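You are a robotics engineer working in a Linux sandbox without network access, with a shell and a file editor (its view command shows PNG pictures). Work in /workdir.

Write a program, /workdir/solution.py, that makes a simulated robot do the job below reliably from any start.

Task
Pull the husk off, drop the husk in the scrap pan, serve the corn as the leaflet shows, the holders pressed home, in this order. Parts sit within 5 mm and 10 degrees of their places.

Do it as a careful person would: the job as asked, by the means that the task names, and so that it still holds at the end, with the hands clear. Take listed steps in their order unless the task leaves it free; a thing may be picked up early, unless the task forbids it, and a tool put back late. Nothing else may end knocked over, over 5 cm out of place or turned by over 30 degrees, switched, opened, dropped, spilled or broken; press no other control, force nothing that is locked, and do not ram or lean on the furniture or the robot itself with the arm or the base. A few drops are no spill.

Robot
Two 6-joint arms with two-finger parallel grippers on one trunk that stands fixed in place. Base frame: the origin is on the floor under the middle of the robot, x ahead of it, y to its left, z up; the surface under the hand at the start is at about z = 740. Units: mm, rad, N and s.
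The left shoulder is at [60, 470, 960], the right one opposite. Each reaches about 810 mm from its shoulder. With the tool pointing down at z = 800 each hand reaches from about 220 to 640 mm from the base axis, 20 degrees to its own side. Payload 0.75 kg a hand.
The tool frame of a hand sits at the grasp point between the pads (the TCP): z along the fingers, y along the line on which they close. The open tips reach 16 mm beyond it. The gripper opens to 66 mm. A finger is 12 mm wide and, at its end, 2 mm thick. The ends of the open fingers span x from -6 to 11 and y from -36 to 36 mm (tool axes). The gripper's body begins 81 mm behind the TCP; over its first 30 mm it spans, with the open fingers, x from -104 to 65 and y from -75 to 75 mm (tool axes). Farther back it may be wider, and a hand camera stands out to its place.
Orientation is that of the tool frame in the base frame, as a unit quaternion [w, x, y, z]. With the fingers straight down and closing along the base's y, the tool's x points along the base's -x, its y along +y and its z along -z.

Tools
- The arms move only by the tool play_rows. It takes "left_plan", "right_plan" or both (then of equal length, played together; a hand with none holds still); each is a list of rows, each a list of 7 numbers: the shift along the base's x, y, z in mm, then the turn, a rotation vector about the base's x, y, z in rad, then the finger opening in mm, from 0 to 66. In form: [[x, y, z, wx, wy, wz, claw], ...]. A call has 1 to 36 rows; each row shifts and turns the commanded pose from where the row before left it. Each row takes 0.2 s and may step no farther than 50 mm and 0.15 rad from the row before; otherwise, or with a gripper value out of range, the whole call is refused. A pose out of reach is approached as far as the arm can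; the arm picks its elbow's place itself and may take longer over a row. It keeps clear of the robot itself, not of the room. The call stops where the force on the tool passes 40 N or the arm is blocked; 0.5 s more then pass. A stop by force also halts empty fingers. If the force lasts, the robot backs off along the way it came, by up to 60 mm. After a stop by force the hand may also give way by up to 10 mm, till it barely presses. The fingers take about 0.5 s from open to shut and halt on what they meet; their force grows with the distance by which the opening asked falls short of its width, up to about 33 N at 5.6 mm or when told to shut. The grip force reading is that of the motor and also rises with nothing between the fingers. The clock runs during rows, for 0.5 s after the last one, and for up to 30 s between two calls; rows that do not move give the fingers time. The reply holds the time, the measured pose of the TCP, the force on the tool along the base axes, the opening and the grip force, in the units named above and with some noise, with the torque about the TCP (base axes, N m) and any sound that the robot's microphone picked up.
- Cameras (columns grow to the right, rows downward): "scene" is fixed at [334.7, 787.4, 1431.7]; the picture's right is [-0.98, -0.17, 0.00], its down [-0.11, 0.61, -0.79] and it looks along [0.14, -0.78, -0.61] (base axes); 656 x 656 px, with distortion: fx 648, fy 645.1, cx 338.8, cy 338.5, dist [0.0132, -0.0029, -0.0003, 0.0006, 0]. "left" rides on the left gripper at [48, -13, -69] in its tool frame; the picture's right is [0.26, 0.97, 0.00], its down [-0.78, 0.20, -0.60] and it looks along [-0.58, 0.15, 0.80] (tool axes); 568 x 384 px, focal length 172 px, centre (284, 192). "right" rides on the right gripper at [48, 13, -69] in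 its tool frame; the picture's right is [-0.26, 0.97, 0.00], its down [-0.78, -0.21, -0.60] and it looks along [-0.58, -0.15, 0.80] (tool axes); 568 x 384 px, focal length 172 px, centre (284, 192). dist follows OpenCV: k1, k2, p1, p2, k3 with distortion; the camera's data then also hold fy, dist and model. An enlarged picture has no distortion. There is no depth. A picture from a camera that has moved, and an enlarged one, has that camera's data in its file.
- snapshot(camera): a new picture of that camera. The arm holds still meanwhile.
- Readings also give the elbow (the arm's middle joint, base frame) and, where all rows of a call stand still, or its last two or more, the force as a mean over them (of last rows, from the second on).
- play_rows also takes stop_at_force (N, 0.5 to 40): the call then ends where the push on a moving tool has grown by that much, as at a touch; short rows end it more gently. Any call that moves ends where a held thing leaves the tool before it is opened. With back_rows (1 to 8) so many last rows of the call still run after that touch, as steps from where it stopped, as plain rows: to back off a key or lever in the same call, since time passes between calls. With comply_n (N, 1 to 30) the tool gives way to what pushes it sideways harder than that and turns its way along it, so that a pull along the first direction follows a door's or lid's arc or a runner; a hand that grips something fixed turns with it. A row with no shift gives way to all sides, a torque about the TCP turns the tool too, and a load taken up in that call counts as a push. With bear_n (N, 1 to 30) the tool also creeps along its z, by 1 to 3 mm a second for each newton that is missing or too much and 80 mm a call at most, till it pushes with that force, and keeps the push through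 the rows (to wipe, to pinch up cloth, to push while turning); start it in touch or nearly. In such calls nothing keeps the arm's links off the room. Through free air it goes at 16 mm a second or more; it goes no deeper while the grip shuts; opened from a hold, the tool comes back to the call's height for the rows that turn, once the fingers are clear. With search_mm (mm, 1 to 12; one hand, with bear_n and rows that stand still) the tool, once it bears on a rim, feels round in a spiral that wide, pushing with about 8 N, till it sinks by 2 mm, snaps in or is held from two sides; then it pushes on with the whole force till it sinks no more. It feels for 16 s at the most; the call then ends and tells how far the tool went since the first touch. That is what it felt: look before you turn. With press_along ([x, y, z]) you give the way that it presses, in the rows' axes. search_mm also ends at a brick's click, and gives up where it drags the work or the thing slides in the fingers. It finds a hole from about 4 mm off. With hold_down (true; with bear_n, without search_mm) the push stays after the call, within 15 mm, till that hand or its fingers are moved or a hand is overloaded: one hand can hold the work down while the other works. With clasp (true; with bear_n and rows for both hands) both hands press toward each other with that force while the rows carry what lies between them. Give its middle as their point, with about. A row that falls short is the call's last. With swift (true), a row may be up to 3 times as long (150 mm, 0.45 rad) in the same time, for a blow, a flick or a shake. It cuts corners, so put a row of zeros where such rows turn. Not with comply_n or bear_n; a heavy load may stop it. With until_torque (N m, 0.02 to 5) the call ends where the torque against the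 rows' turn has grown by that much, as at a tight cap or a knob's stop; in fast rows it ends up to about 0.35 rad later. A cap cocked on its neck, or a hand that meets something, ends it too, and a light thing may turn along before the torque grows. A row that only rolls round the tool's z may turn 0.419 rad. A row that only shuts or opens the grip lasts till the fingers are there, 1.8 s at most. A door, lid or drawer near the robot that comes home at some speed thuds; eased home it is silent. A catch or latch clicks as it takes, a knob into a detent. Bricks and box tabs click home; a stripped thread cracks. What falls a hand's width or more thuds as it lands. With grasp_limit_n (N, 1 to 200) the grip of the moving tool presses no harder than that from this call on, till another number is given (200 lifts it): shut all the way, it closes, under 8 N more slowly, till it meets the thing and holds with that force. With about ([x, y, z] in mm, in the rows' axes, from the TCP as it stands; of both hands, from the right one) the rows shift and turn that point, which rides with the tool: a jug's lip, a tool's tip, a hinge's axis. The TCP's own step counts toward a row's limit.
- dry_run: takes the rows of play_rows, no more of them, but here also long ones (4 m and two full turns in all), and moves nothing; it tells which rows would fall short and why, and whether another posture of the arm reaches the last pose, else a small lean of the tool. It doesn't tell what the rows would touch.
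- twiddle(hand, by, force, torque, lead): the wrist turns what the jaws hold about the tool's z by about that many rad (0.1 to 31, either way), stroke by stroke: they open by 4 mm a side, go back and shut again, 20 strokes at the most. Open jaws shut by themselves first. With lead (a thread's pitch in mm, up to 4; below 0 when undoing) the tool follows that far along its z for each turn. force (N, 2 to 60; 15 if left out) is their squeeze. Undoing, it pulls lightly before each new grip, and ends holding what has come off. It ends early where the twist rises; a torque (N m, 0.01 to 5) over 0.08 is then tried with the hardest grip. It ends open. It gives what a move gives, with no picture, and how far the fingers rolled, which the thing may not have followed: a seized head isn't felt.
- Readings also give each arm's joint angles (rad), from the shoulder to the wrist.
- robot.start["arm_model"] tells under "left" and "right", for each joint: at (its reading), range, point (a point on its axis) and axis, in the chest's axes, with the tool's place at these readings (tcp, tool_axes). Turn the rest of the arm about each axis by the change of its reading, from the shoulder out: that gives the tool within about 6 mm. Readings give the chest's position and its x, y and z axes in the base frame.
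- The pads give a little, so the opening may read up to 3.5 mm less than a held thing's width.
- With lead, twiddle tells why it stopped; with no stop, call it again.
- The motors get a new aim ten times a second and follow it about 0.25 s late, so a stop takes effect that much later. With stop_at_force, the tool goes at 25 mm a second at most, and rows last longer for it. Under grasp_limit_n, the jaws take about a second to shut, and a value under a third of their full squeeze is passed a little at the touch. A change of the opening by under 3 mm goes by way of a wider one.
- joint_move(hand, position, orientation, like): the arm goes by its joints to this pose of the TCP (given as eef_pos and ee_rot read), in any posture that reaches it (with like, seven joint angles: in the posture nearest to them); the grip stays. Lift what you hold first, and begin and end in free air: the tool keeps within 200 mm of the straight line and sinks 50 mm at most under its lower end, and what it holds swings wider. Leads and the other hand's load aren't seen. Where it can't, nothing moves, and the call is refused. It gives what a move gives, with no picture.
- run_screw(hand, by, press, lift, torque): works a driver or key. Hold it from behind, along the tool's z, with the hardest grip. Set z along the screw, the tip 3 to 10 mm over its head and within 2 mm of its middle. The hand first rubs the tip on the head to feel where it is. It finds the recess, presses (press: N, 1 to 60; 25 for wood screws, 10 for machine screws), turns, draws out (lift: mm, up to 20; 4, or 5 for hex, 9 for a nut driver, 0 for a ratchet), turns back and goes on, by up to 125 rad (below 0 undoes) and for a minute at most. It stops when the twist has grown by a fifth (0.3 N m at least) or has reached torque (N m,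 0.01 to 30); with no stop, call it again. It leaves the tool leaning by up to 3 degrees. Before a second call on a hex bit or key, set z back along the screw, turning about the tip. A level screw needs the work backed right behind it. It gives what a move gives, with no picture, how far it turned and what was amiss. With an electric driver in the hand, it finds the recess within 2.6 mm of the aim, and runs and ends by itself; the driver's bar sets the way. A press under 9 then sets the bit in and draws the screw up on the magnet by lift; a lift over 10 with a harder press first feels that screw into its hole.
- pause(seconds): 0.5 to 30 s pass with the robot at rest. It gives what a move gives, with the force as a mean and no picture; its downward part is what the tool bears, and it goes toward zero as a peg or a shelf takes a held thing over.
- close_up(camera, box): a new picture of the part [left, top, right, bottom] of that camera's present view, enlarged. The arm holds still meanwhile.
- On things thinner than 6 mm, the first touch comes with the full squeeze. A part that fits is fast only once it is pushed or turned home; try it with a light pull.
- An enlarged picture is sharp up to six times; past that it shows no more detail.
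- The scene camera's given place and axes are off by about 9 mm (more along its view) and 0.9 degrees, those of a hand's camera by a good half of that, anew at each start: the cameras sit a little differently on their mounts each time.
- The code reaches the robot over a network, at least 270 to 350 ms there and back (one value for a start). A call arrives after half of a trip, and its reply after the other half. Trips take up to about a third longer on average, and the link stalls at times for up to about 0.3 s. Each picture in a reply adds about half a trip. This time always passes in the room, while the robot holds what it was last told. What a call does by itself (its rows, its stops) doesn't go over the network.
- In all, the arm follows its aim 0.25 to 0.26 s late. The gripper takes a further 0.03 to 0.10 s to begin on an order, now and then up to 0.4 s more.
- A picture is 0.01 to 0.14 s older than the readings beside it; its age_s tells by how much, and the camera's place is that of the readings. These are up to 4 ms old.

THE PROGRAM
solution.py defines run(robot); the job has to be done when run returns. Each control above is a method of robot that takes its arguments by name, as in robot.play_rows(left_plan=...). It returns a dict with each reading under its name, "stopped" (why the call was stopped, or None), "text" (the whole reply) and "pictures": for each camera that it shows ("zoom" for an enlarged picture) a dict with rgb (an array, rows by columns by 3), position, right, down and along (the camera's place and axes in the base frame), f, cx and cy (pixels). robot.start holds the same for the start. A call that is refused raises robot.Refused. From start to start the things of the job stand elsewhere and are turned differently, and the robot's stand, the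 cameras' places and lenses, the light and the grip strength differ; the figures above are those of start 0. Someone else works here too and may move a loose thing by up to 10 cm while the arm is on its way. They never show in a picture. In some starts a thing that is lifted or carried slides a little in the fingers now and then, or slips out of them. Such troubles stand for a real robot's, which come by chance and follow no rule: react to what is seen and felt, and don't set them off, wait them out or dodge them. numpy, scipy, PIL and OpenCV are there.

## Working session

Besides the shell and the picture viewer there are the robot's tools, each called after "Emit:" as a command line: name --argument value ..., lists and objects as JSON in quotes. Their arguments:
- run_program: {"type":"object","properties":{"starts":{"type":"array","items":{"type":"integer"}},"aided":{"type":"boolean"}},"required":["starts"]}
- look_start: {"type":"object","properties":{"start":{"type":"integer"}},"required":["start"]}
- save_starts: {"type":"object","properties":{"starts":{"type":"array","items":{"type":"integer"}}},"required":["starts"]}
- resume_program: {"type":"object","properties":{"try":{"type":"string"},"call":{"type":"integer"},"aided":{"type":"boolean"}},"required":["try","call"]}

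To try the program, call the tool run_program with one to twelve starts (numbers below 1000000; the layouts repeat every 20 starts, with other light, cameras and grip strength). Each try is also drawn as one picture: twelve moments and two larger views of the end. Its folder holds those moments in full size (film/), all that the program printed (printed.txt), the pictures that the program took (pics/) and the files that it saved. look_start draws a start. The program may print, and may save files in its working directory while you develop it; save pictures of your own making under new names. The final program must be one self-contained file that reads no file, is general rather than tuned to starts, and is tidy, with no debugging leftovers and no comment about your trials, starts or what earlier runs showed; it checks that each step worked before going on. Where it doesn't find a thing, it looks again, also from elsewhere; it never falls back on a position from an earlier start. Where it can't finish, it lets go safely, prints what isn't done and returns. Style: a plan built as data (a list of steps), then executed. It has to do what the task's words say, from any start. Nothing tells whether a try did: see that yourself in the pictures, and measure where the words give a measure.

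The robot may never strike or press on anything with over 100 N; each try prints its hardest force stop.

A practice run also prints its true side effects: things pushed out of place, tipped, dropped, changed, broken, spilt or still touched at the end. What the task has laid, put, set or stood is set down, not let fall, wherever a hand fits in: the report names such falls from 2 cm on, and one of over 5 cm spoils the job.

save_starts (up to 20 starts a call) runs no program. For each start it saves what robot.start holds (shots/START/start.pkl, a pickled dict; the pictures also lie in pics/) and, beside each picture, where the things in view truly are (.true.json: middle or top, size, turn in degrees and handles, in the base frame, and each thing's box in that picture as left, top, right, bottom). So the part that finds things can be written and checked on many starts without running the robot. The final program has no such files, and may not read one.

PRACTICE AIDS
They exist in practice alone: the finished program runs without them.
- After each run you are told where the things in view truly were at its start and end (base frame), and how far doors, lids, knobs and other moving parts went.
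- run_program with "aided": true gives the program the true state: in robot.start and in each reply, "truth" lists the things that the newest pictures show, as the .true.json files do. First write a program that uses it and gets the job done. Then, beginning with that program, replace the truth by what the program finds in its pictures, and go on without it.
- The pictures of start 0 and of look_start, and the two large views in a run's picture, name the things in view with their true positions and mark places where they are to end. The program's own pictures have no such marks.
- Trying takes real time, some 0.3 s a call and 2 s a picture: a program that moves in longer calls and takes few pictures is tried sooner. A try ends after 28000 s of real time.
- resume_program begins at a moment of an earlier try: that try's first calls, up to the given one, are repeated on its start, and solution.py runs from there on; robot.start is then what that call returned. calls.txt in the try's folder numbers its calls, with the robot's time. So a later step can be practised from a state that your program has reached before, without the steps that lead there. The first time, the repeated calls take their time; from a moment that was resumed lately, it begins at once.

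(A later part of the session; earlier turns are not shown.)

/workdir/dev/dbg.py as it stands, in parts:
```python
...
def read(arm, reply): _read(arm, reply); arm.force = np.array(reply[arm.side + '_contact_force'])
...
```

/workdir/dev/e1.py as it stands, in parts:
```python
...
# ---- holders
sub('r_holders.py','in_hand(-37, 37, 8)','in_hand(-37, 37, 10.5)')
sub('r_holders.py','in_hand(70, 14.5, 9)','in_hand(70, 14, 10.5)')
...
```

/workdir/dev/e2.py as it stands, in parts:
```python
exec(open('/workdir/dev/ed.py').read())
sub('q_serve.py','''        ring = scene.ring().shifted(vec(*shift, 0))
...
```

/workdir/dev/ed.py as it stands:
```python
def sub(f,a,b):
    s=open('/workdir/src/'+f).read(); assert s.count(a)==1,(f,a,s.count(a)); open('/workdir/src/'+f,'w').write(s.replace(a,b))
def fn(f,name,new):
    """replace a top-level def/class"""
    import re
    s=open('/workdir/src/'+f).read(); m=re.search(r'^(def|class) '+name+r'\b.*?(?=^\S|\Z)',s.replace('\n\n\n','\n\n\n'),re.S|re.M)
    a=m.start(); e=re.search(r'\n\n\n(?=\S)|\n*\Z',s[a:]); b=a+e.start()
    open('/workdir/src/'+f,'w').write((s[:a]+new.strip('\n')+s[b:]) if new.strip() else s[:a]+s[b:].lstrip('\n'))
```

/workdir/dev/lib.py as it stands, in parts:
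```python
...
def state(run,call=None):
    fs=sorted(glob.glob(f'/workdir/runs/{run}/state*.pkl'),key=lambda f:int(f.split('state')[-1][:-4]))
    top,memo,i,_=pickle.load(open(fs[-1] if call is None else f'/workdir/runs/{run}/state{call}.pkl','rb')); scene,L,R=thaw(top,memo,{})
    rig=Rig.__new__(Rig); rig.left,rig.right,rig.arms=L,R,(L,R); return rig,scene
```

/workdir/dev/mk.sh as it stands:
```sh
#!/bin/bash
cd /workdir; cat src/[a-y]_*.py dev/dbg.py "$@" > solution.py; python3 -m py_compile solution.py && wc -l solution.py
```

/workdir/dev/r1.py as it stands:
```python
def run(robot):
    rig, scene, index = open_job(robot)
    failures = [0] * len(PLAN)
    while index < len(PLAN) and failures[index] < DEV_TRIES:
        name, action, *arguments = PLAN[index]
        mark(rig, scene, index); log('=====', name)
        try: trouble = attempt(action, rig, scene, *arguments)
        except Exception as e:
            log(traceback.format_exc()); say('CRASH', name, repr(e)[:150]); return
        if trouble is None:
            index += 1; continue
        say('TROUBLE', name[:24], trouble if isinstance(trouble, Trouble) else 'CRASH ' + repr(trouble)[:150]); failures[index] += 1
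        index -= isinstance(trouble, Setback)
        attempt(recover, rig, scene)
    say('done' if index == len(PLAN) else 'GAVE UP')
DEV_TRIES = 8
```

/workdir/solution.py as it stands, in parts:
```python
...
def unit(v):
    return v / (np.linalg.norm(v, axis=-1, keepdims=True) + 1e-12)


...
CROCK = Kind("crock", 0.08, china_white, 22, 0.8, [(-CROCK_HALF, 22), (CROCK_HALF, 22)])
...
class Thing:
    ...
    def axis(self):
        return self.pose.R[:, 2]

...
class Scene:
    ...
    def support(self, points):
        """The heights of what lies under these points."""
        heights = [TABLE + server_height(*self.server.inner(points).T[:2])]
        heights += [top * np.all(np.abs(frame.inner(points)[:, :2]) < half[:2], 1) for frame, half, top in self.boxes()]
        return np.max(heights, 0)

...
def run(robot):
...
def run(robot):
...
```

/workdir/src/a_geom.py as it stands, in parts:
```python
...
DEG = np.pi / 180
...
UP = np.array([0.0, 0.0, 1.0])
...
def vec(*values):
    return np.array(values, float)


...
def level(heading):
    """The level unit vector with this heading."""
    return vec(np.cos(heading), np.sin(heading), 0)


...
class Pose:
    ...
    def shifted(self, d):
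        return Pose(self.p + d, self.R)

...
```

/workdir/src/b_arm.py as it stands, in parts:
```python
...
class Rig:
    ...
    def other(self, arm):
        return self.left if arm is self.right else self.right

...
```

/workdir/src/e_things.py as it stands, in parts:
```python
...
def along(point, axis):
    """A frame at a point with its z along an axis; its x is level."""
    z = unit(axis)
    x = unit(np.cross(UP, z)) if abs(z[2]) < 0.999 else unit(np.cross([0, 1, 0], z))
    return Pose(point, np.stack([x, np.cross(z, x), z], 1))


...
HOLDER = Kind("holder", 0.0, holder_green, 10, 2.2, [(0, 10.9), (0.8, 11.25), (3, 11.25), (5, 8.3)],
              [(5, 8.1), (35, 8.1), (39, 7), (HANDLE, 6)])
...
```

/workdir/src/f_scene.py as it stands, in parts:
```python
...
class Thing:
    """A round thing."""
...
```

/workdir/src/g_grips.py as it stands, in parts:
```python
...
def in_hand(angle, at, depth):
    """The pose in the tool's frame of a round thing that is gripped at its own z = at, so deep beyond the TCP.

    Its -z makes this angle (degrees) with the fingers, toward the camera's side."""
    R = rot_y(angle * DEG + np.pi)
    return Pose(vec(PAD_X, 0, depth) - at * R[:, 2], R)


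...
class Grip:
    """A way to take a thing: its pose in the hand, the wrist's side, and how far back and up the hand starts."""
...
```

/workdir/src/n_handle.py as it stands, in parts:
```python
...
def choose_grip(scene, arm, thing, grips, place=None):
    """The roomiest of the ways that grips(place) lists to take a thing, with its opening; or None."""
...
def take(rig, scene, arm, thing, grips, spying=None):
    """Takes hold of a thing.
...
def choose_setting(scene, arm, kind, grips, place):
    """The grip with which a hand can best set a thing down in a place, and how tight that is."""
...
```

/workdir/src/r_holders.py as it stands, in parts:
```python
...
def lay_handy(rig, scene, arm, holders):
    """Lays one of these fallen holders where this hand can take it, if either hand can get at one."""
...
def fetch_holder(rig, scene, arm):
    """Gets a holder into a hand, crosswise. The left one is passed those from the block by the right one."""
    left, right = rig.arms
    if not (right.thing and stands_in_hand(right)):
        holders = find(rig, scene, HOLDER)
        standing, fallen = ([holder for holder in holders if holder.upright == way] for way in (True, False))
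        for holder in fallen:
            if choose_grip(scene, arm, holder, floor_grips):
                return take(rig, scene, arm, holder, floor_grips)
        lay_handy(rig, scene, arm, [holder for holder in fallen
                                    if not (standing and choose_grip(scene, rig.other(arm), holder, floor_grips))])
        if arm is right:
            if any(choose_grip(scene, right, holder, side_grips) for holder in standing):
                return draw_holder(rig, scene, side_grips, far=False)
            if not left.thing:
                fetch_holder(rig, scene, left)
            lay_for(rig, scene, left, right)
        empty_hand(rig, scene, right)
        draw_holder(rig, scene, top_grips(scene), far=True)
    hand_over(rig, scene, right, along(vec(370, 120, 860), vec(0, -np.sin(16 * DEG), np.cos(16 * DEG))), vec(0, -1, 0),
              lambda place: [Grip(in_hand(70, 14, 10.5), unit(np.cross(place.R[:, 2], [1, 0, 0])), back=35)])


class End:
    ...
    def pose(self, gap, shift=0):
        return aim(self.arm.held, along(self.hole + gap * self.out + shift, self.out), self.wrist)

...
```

Emit:
resume_program --try "040_start141" --call 307 --aided true

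```text
start 141: the program ran to its end; ended at 844 s after 158 calls; force stops 0; side effects: none; picture: runs/045_start141/film.png
truly, at the start (base frame, mm): husk middle [336.0, 329.0, 778.0], turned -96.0 degrees; scrap pan inside top [527.0, -286.0, 744.0], turned 80.0 degrees; corn server middle [455.0, 10.0, 749.0], turned -94.0 degrees; trimmed cob middle [330.0, 262.0, 778.0], turned 86.0 degrees; trimmed cob middle [408.0, 265.0, 774.0], turned -100.0 degrees; trimmed cob middle [484.0, 258.0, 774.0], turned -100.0 degrees; trimmed cob middle [561.0, 252.0, 774.0], turned -100.0 degrees; butter crock middle [354.0, -389.0, 770.0], turned -93.0 degrees; corn holder middle [341.0, -185.0, 786.0], turned -93.0 degrees; corn holder middle [339.0, -231.0, 786.0], turned -93.0 degrees; corn holder middle [336.0, -277.0, 786.0], turned -93.0 degrees; corn holder middle [334.0, -323.0, 786.0], turned -93.0 degrees; corn holder middle [389.0, -188.0, 786.0], turned -93.0 degrees; corn holder middle [387.0, -234.0, 786.0], turned -93.0 degrees; corn holder middle [384.0, -279.0, 786.0], turned -93.0 degrees; corn holder middle [382.0, -325.0, 786.0], turned -93.0 degrees
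truly, at the end (base frame, mm): husk middle [526.0, -285.0, 771.0], turned 170.0 degrees; scrap pan inside top [527.0, -286.0, 744.0], turned 80.0 degrees; corn server middle [444.0, 21.0, 749.0], turned -93.0 degrees; trimmed cob middle [318.0, 29.0, 771.0], turned -3.0 degrees; trimmed cob middle [382.0, 23.0, 770.0], turned -4.0 degrees; trimmed cob middle [449.0, 21.0, 770.0], turned -147.0 degrees; trimmed cob middle [561.0, 252.0, 774.0], turned -41.0 degrees; butter crock middle [354.0, -389.0, 770.0], turned -93.0 degrees; corn holder middle [313.0, -56.0, 770.0], turned 177.0 degrees; corn holder middle [376.0, -62.0, 770.0], turned 176.0 degrees; corn holder middle [314.0, -126.0, 750.0], turned -160.0 degrees; corn holder middle [334.0, -323.0, 786.0], turned -93.0 degrees; corn holder middle [323.0, 114.0, 771.0], turned -6.0 degrees; corn holder middle [388.0, 108.0, 770.0], turned 175.0 degrees; corn holder middle [350.0, -296.0, 786.0], turned -73.0 degrees; corn holder middle [382.0, -326.0, 786.0], turned -93.0 degrees
from /workdir/runs/040_start141/state307.pkl 0.2
[618s #330] TROUBLE press the holders of cob the right hand cannot get at the holder
[654s #348] TROUBLE press the holders of cob a holder had to be laid within reach of the right hand
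[687s #368] TROUBLE press the holders of cob a holder had to be laid within reach of the right hand
[719s #388] TROUBLE press the holders of cob a holder had to be laid within reach of the right hand
[752s #409] TROUBLE press the holders of cob a holder had to be laid within reach of the right hand
[781s #427] TROUBLE press the holders of cob a holder had to be laid within reach of the right hand
[812s #446] TROUBLE press the holders of cob a holder had to be laid within reach of the right hand
[840s #463] TROUBLE press the holders of cob a holder had to be laid within reach of the right hand
[843s #465] GAVE UP
```

```bash
cd /workdir/dev; cat > t106.py <<'E'
from lib import *
rig,scene=state('045_start141',332) if os.path.exists('/workdir/runs/045_start141/state332.pkl') else state('045_start141')
print(rig.left.thing and rig.left.held.p)
held=in_hand(70,14,10.5); h=Thing(HOLDER,None); scene.things=[t for t in scene.things if not (t.kind is HOLDER and t.pose.p[2]<755)]
for spot in ((320,-130,750),(380,-200,786),(360,-230,786),(330,190,762),(400,200,762),(330,330,762)):
    row=''
    for a in range(-180,180,15):
        P=along(vec(*spot),level(a*DEG)); up=P.shifted(3*UP)
        l=choose_setting(scene,rig.left,HOLDER,[Grip(held,UP)],up)[0] is not None
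        r=choose_grip(scene,rig.right,h,floor_grips,P) is not None; o=choose_grip(scene,rig.right,h,overhand_grips,P) is not None
        row+=f' {a}:'+'L'*l+'R'*r+'o'*o if l or r or o else ''
    print(spot,row)
E
python3 t106.py
```

```text
None
(320, -130, 750)  -180:o -165:o -15:o 0:Ro 15:Ro 30:Ro 45:Ro 60:o 75:o 90:LRo 105:LRo 120:o 135:o 150:o 165:o
(380, -200, 786)  -180:Ro -165:Ro -150:Ro -135:Ro -120:Ro -105:Ro -90:Ro -75:Ro -60:Ro -45:Ro -30:Ro -15:Ro 0:Ro 15:Ro 30:Ro 45:Ro 60:Ro 75:Ro 90:Ro 105:Ro 120:Ro 135:Ro 150:Ro 165:Ro
(360, -230, 786)  -180:Ro -165:Ro -150:Ro -135:Ro -120:Ro -105:Ro -90:Ro -75:Ro -60:Ro -45:Ro -30:Ro -15:Ro 0:Ro 15:Ro 30:Ro 45:Ro 60:Ro 75:Ro 90:Ro 105:Ro 120:Ro 135:Ro 150:Ro 165:Ro
(330, 190, 762)  -135:L -120:L -105:L -90:LR -75:L -60:L -45:L -30:L -15:L 0:L 15:L 30:L 45:L 60:L 75:L 90:L 105:L 120:L
(400, 200, 762)  -180:L -165:L -150:L -135:L -120:L -105:L -90:L -75:L -60:L -45:L -30:L -15:L 0:L 15:L 30:L 45:L 60:L 75:L 90:L 105:L 120:L 135:L 150:L 165:L
(330, 330, 762)  -135:L -120:L -105:L -90:L -75:L -60:L -45:L -30:L -15:L 0:L 15:L 30:L 45:L 60:L 75:L 90:L 105:L 120:L
```

```bash
cd /workdir; python3 - <<'E'
exec(open('/workdir/dev/ed.py').read())
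sub('r_holders.py','''        for holder in fallen:
            if choose_grip(scene, arm, holder, floor_grips):
                return take(rig, scene, arm, holder, floor_grips)
        lay_handy(rig, scene, arm, [holder for holder in fallen
                                    if not (standing and choose_grip(scene, rig.other(arm), holder, floor_grips))])
''','''        own = [holder for holder in fallen
               if not (standing and choose_grip(scene, rig.other(arm), holder, floor_grips))]
        for holder in own if arm is left else fallen:
            if choose_grip(scene, arm, holder, floor_grips):
                return take(rig, scene, arm, holder, floor_grips)
        lay_handy(rig, scene, arm, own)
''')
E
dev/mk.sh dev/r1.py
```

```text
2816 solution.py
```

Emit:
resume_program --try "040_start141" --call 307 --aided true

```text
start 141: the program ran to its end; ended at 1048 s after 245 calls; force stops 0; side effects: none; picture: runs/046_start141/film.png
truly, at the start (base frame, mm): husk middle [336.0, 329.0, 778.0], turned -96.0 degrees; scrap pan inside top [527.0, -286.0, 744.0], turned 80.0 degrees; corn server middle [455.0, 10.0, 749.0], turned -94.0 degrees; trimmed cob middle [330.0, 262.0, 778.0], turned 86.0 degrees; trimmed cob middle [408.0, 265.0, 774.0], turned -100.0 degrees; trimmed cob middle [484.0, 258.0, 774.0], turned -100.0 degrees; trimmed cob middle [561.0, 252.0, 774.0], turned -100.0 degrees; butter crock middle [354.0, -389.0, 770.0], turned -93.0 degrees; corn holder middle [341.0, -185.0, 786.0], turned -93.0 degrees; corn holder middle [339.0, -231.0, 786.0], turned -93.0 degrees; corn holder middle [336.0, -277.0, 786.0], turned -93.0 degrees; corn holder middle [334.0, -323.0, 786.0], turned -93.0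 degrees; corn holder middle [389.0, -188.0, 786.0], turned -93.0 degrees; corn holder middle [387.0, -234.0, 786.0], turned -93.0 degrees; corn holder middle [384.0, -279.0, 786.0], turned -93.0 degrees; corn holder middle [382.0, -325.0, 786.0], turned -93.0 degrees
truly, at the end (base frame, mm): husk middle [526.0, -285.0, 771.0], turned 170.0 degrees; scrap pan inside top [527.0, -286.0, 744.0], turned 80.0 degrees; corn server middle [444.0, 21.0, 749.0], turned -93.0 degrees; trimmed cob middle [318.0, 29.0, 771.0], turned -3.0 degrees; trimmed cob middle [382.0, 23.0, 770.0], turned -120.0 degrees; trimmed cob middle [446.0, 20.0, 770.0], turned -121.0 degrees; trimmed cob middle [511.0, 20.0, 770.0], turned -122.0 degrees; butter crock middle [578.0, 15.0, 766.0], turned -88.0 degrees; corn holder middle [314.0, -56.0, 770.0], turned 177.0 degrees; corn holder middle [377.0, -61.0, 770.0], turned 176.0 degrees; corn holder middle [441.0, -65.0, 770.0], turned -3.0 degrees; corn holder middle [516.0, 105.0, 770.0], turned -19.0 degrees; corn holder middle [323.0, 114.0, 770.0], turned -7.0 degrees; corn holder middle [387.0, 108.0, 770.0], turned 177.0 degrees; corn holder middle [506.0, -65.0, 770.0], turned -3.0 degrees; corn holder middle [451.0, 105.0, 770.0], turned 177.0 degrees
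from /workdir/runs/040_start141/state307.pkl 0.2
[622s #333] TROUBLE press the holders of cob the right hand cannot get at the holder
[658s #350] TROUBLE press the holders of cob a holder had to be laid within reach of the right hand
[1048s #552] done
```

```bash
cd /workdir && python3 dev/final.py && wc -l solution.py && sed -n 1,60p solution.py
```

```text
2680 lines; long: [1840]
unused defs ['run']
unused globals []
unread attrs set()
undefined []
unused in side_grips {'place'}
unused in clear_hands {'scene'}
[]
2680 solution.py
"""Husks an ear of corn, drops the husk in the scrap pan, and serves four cobs with their holders and the butter.

The order is that of the leaflet: a cob into the groove farthest from the ring, its two holders, the next groove and
so on, and last the butter crock into the ring. PLAN, at the end, lists the steps. Each step looks before it acts and
checks its result; one that fails is taken up again from what is then seen.

The arms are soft and their readings are off, so both are first measured against the server, and are then steered
through a model of their sag and friction. Things are found by fitting their shapes to edges in the hands' pictures.
Lengths are in mm, in the base frame unless a frame is named.
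"""
import copy
import itertools

import cv2
import numpy as np
from scipy.optimize import least_squares, lsq_linear
from scipy.spatial.transform import Rotation

DEG = np.pi / 180
TABLE = 740.0
UP = np.array([0.0, 0.0, 1.0])


class Trouble(Exception):
    """A step did not work out."""


class Setback(Trouble):
    """What the step before did has come undone."""


# ---------------------------------------------------------------- geometry

def vec(*values):
    return np.array(values, float)


def unit(v):
    return v / (np.linalg.norm(v, axis=-1, keepdims=True) + 1e-12)


def turn(w):
    return cv2.Rodrigues(np.asarray(w, float))[0]


def rot_y(a):
    c, s = np.cos(a), np.sin(a)
    return np.array([[c, 0, s], [0, 1, 0], [-s, 0, c]])


def rot_z(a):
    c, s = np.cos(a), np.sin(a)
    return np.array([[c, -s, 0], [s, c, 0], [0, 0, 1]])


def rotvec(R):
    return Rotation.from_matrix(R).as_rotvec()


def level(heading):
```

```bash
cd /workdir && sed -n 1830,1850p solution.py && cat src/y_plan.py
```

```text
def stands_in_hand(arm):
    """Whether what a hand holds is gripped from its top."""
    return arm.thing.kind in FOOT and abs(arm.held.R[2, 2]) > 0.62


def free_places(scene, kind, axes, near):
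    """Yields poses with one of these axes in which a thing rests flat and clear of all else, near a point first."""
    spots = [vec(x, y, 0) for x in range(290, 560, 12) for y in range(-380, 381, 6 if len(axes) == 1 else 12)]
    for spot, axis in itertools.product(sorted(spots, key=lambda spot: np.linalg.norm((spot - near)[:2])), axes):
        body = along(spot, axis).outer(kind.points[::4])
        heights = scene.support(body + (-5 if kind is CROCK and axis[2] else 8) * unit((body - body.mean(0)) * [1, 1, 0]))
        lift = heights[0] - (body[:, 2].min() if axis[2] else -kind.rest)
        on_pegs = heights[0] == BOARD_TOP and np.abs(scene.board.inner(body)[:, 1:2] - PEG_ROWS).min() < 11
        flat = np.all(heights == heights[0]) and heights[0] in (TABLE, BLOCK_TOP, BOARD_TOP)
        if flat and not (kind in FOOT and on_pegs) and body[:, 0].min() > 270:
            if scene.distances(body + (lift + 12) * UP).min() > 7:
                yield along(spot + lift * UP, axis)


def put_aside(rig, scene, arm, near, hardship=lambda place: 0):
    """Sets what a hand holds down in a free place near a point; hardship(place) tells how unfit one is."""


# ---------------------------------------------------------------- the plan

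def get_ready(rig, scene):
    for arm in rig.arms:
        rig.sync(arm, inverse(arm.side, PARKED[arm.side]))
    scene.server = scene.server_found = calibrate(rig)


def clear_hands(rig, scene):
    for arm in rig.arms:
        rig.park(arm)


PLAN = [("measure the arms against the server", get_ready),
        ("find the pan and the holders", survey_right),
        ("find the cobs", survey_left),
        ("pull the husk off", pull_husk),
        ("drop the husk in the scrap pan", drop_husk),
        ("make room round the server", make_room),
        *[step for number in range(4) for step in
          ((f"lay cob {number + 1} in its groove", lay_cob, number),
           (f"press the holders of cob {number + 1} home", fit_holders, number))],
        ("find the butter crock standing", ready_crock),
        ("set the butter crock in the ring", set_crock),
        *[(f"look cob {number + 1} over", look_over, number) for number in range(4)],
        ("take the hands clear", clear_hands)]
TRIES = 8      # for each step


def recover(rig, scene):
    """Takes stock after a step has failed: notes what has slipped, lets go of what is fast, and lifts the hands."""
    rig.note(rig.robot.pause(seconds=0.5))
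    for arm in rig.arms:
        if slipped(arm):
            thing, arm.thing, arm.bound = arm.thing, None, False
            if thing is not rig.other(arm).thing:
                thing.pose = arm.pose * arm.held
                scene.lost.append(thing)
            rig.grip(arm, LET_GO[thing.kind])
    for arm in rig.arms:
        if arm.bound:
            let_go(rig, scene, arm, up=55)
        elif not arm.thing and arm.claw < 20:
            rig.grip(arm, 26)
        if arm.lowest(arm.pose) < SAFE_Z - 10:
            rig.move(arm, arm.raised(arm.pose), speed=90, free=False)


def attempt(action, *arguments):
    """Carries an action out, and returns what went wrong, if anything. No failure keeps the robot from letting go."""
    try:
        action(*arguments)
    except Exception as trouble:
        log(traceback.format_exc())
        return trouble
    return None


def run(robot):
    rig, scene = Rig(robot), Scene()
    failures, index = [0] * len(PLAN), 0
    while index < len(PLAN) and failures[index] < TRIES:
        name, action, *arguments = PLAN[index]
        trouble = attempt(action, rig, scene, *arguments)
        if trouble is None:
            index += 1
            continue
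        print(f"Trouble at '{name}': {trouble}")
        failures[index] += 1
        index -= isinstance(trouble, Setback)
        attempt(recover, rig, scene)
    if index < len(PLAN):
        for arm in rig.arms:
            attempt(empty_hand, rig, scene, arm)
        attempt(clear_hands, rig, scene)
        print("Not done: " + "; ".join(name for name, *_ in PLAN[index:-1]))
    else:
        print("Done.")
```

```bash
cd /workdir && cat dev/final.py && python3 - <<'E'
exec(open('/workdir/dev/ed.py').read())
import subprocess
f=subprocess.run("grep -l 'def free_places' src/*.py",shell=True,capture_output=True,text=True).stdout.strip().split('/')[-1]
print(f)
sub(f,"""        heights = scene.support(body + (-5 if kind is CROCK and axis[2] else 8) * unit((body - body.mean(0)) * [1, 1, 0]))
""","""        margin = -5 if kind is CROCK and axis[2] else 8
        heights = scene.support(body + margin * unit((body - body.mean(0)) * [1, 1, 0]))
""")
E
python3 dev/final.py; grep -n "def side_grips" -A14 solution.py
```

```text
import ast, glob, re, collections
src = ''.join(open(f).read() for f in sorted(glob.glob('/workdir/src/[a-y]_*.py')))
src = ''.join(l for l in src.splitlines(True) if not l.lstrip().startswith('log('))
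open('/workdir/solution.py', 'w').write(src)
tree = ast.parse(src); compile(src, 'solution.py', 'exec')
print(len(src.splitlines()), 'lines; long:', [i + 1 for i, l in enumerate(src.splitlines()) if len(l) > 120 or l != l.rstrip()])
loads = collections.Counter(n.id for n in ast.walk(tree) if isinstance(n, ast.Name) and isinstance(n.ctx, ast.Load))
aloads = {n.attr for n in ast.walk(tree) if isinstance(n, ast.Attribute) and isinstance(n.ctx, ast.Load)}
defs = {n.name for n in ast.walk(tree) if isinstance(n, (ast.FunctionDef, ast.ClassDef))}
print('unused defs', [d for d in defs if not loads[d] and d not in aloads and not d.startswith('__')])
top = [n.id for s in tree.body if isinstance(s, ast.Assign) for t in s.targets for n in ast.walk(t) if isinstance(n, ast.Name)]
top += [a.asname or a.name for s in tree.body if isinstance(s, (ast.Import, ast.ImportFrom)) for a in s.names]
print('unused globals', [t for t in top if not loads[t]])
print('unread attrs', {n.attr for n in ast.walk(tree) if isinstance(n, ast.Attribute) and isinstance(n.ctx, ast.Store)} - aloads)
import builtins
stored = {n.id for n in ast.walk(tree) if isinstance(n, ast.Name) and isinstance(n.ctx, ast.Store)} | {a.arg for a in ast.walk(tree) if isinstance(a, ast.arg)} | defs | set(top) | {h.name for h in ast.walk(tree) if isinstance(h, ast.ExceptHandler)}
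print('undefined', [n for n in loads if n not in stored and not hasattr(builtins, n)])
for f in ast.walk(tree):
    if isinstance(f, ast.FunctionDef):
        l = {n.id for n in ast.walk(f) if isinstance(n, ast.Name) and isinstance(n.ctx, ast.Load)}
        s = {n.id for n in ast.walk(f) if isinstance(n, ast.Name) and isinstance(n.ctx, ast.Store)} | {a.arg for a in f.args.args}
        if s - l - {'_', 'self'}: print('unused in', f.name, s - l - {'_', 'self'})
print([w for w in ('log(', 'truth', 'open(', 'pickle', '.name[', 'traceback') if w in src])
n_handle.py
2681 lines; long: []
unused defs ['run']
unused globals []
unread attrs set()
undefined []
unused in side_grips {'place'}
unused in clear_hands {'scene'}
[]
2287:def side_grips(place):
2288-    return [grip for angle in (68, 65) for grip in standing_grips(in_hand(angle, 21, 7), -35 * DEG, 30, 10, 30, 5)]
2289-
2290-
2291-def floor_grips(place):
2292-    return lying_grips(place, (70, 62, 78), 17, depth=9.5, up=45)
2293-
2294-
2295-def overhand_grips(place):
2296-    return lying_grips(place, (90, -90, 70, -70, 110, -110), 20, depth=9.5, up=45)
2297-
2298-
2299-def lay_for(rig, scene, hand, taker):
2300-    """A hand lays its holder down where the taker can get it crosswise. The step then starts anew."""
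2301-    put_aside(rig, scene, hand, vec(320, -130 * INWARD[taker.side], 0),
```

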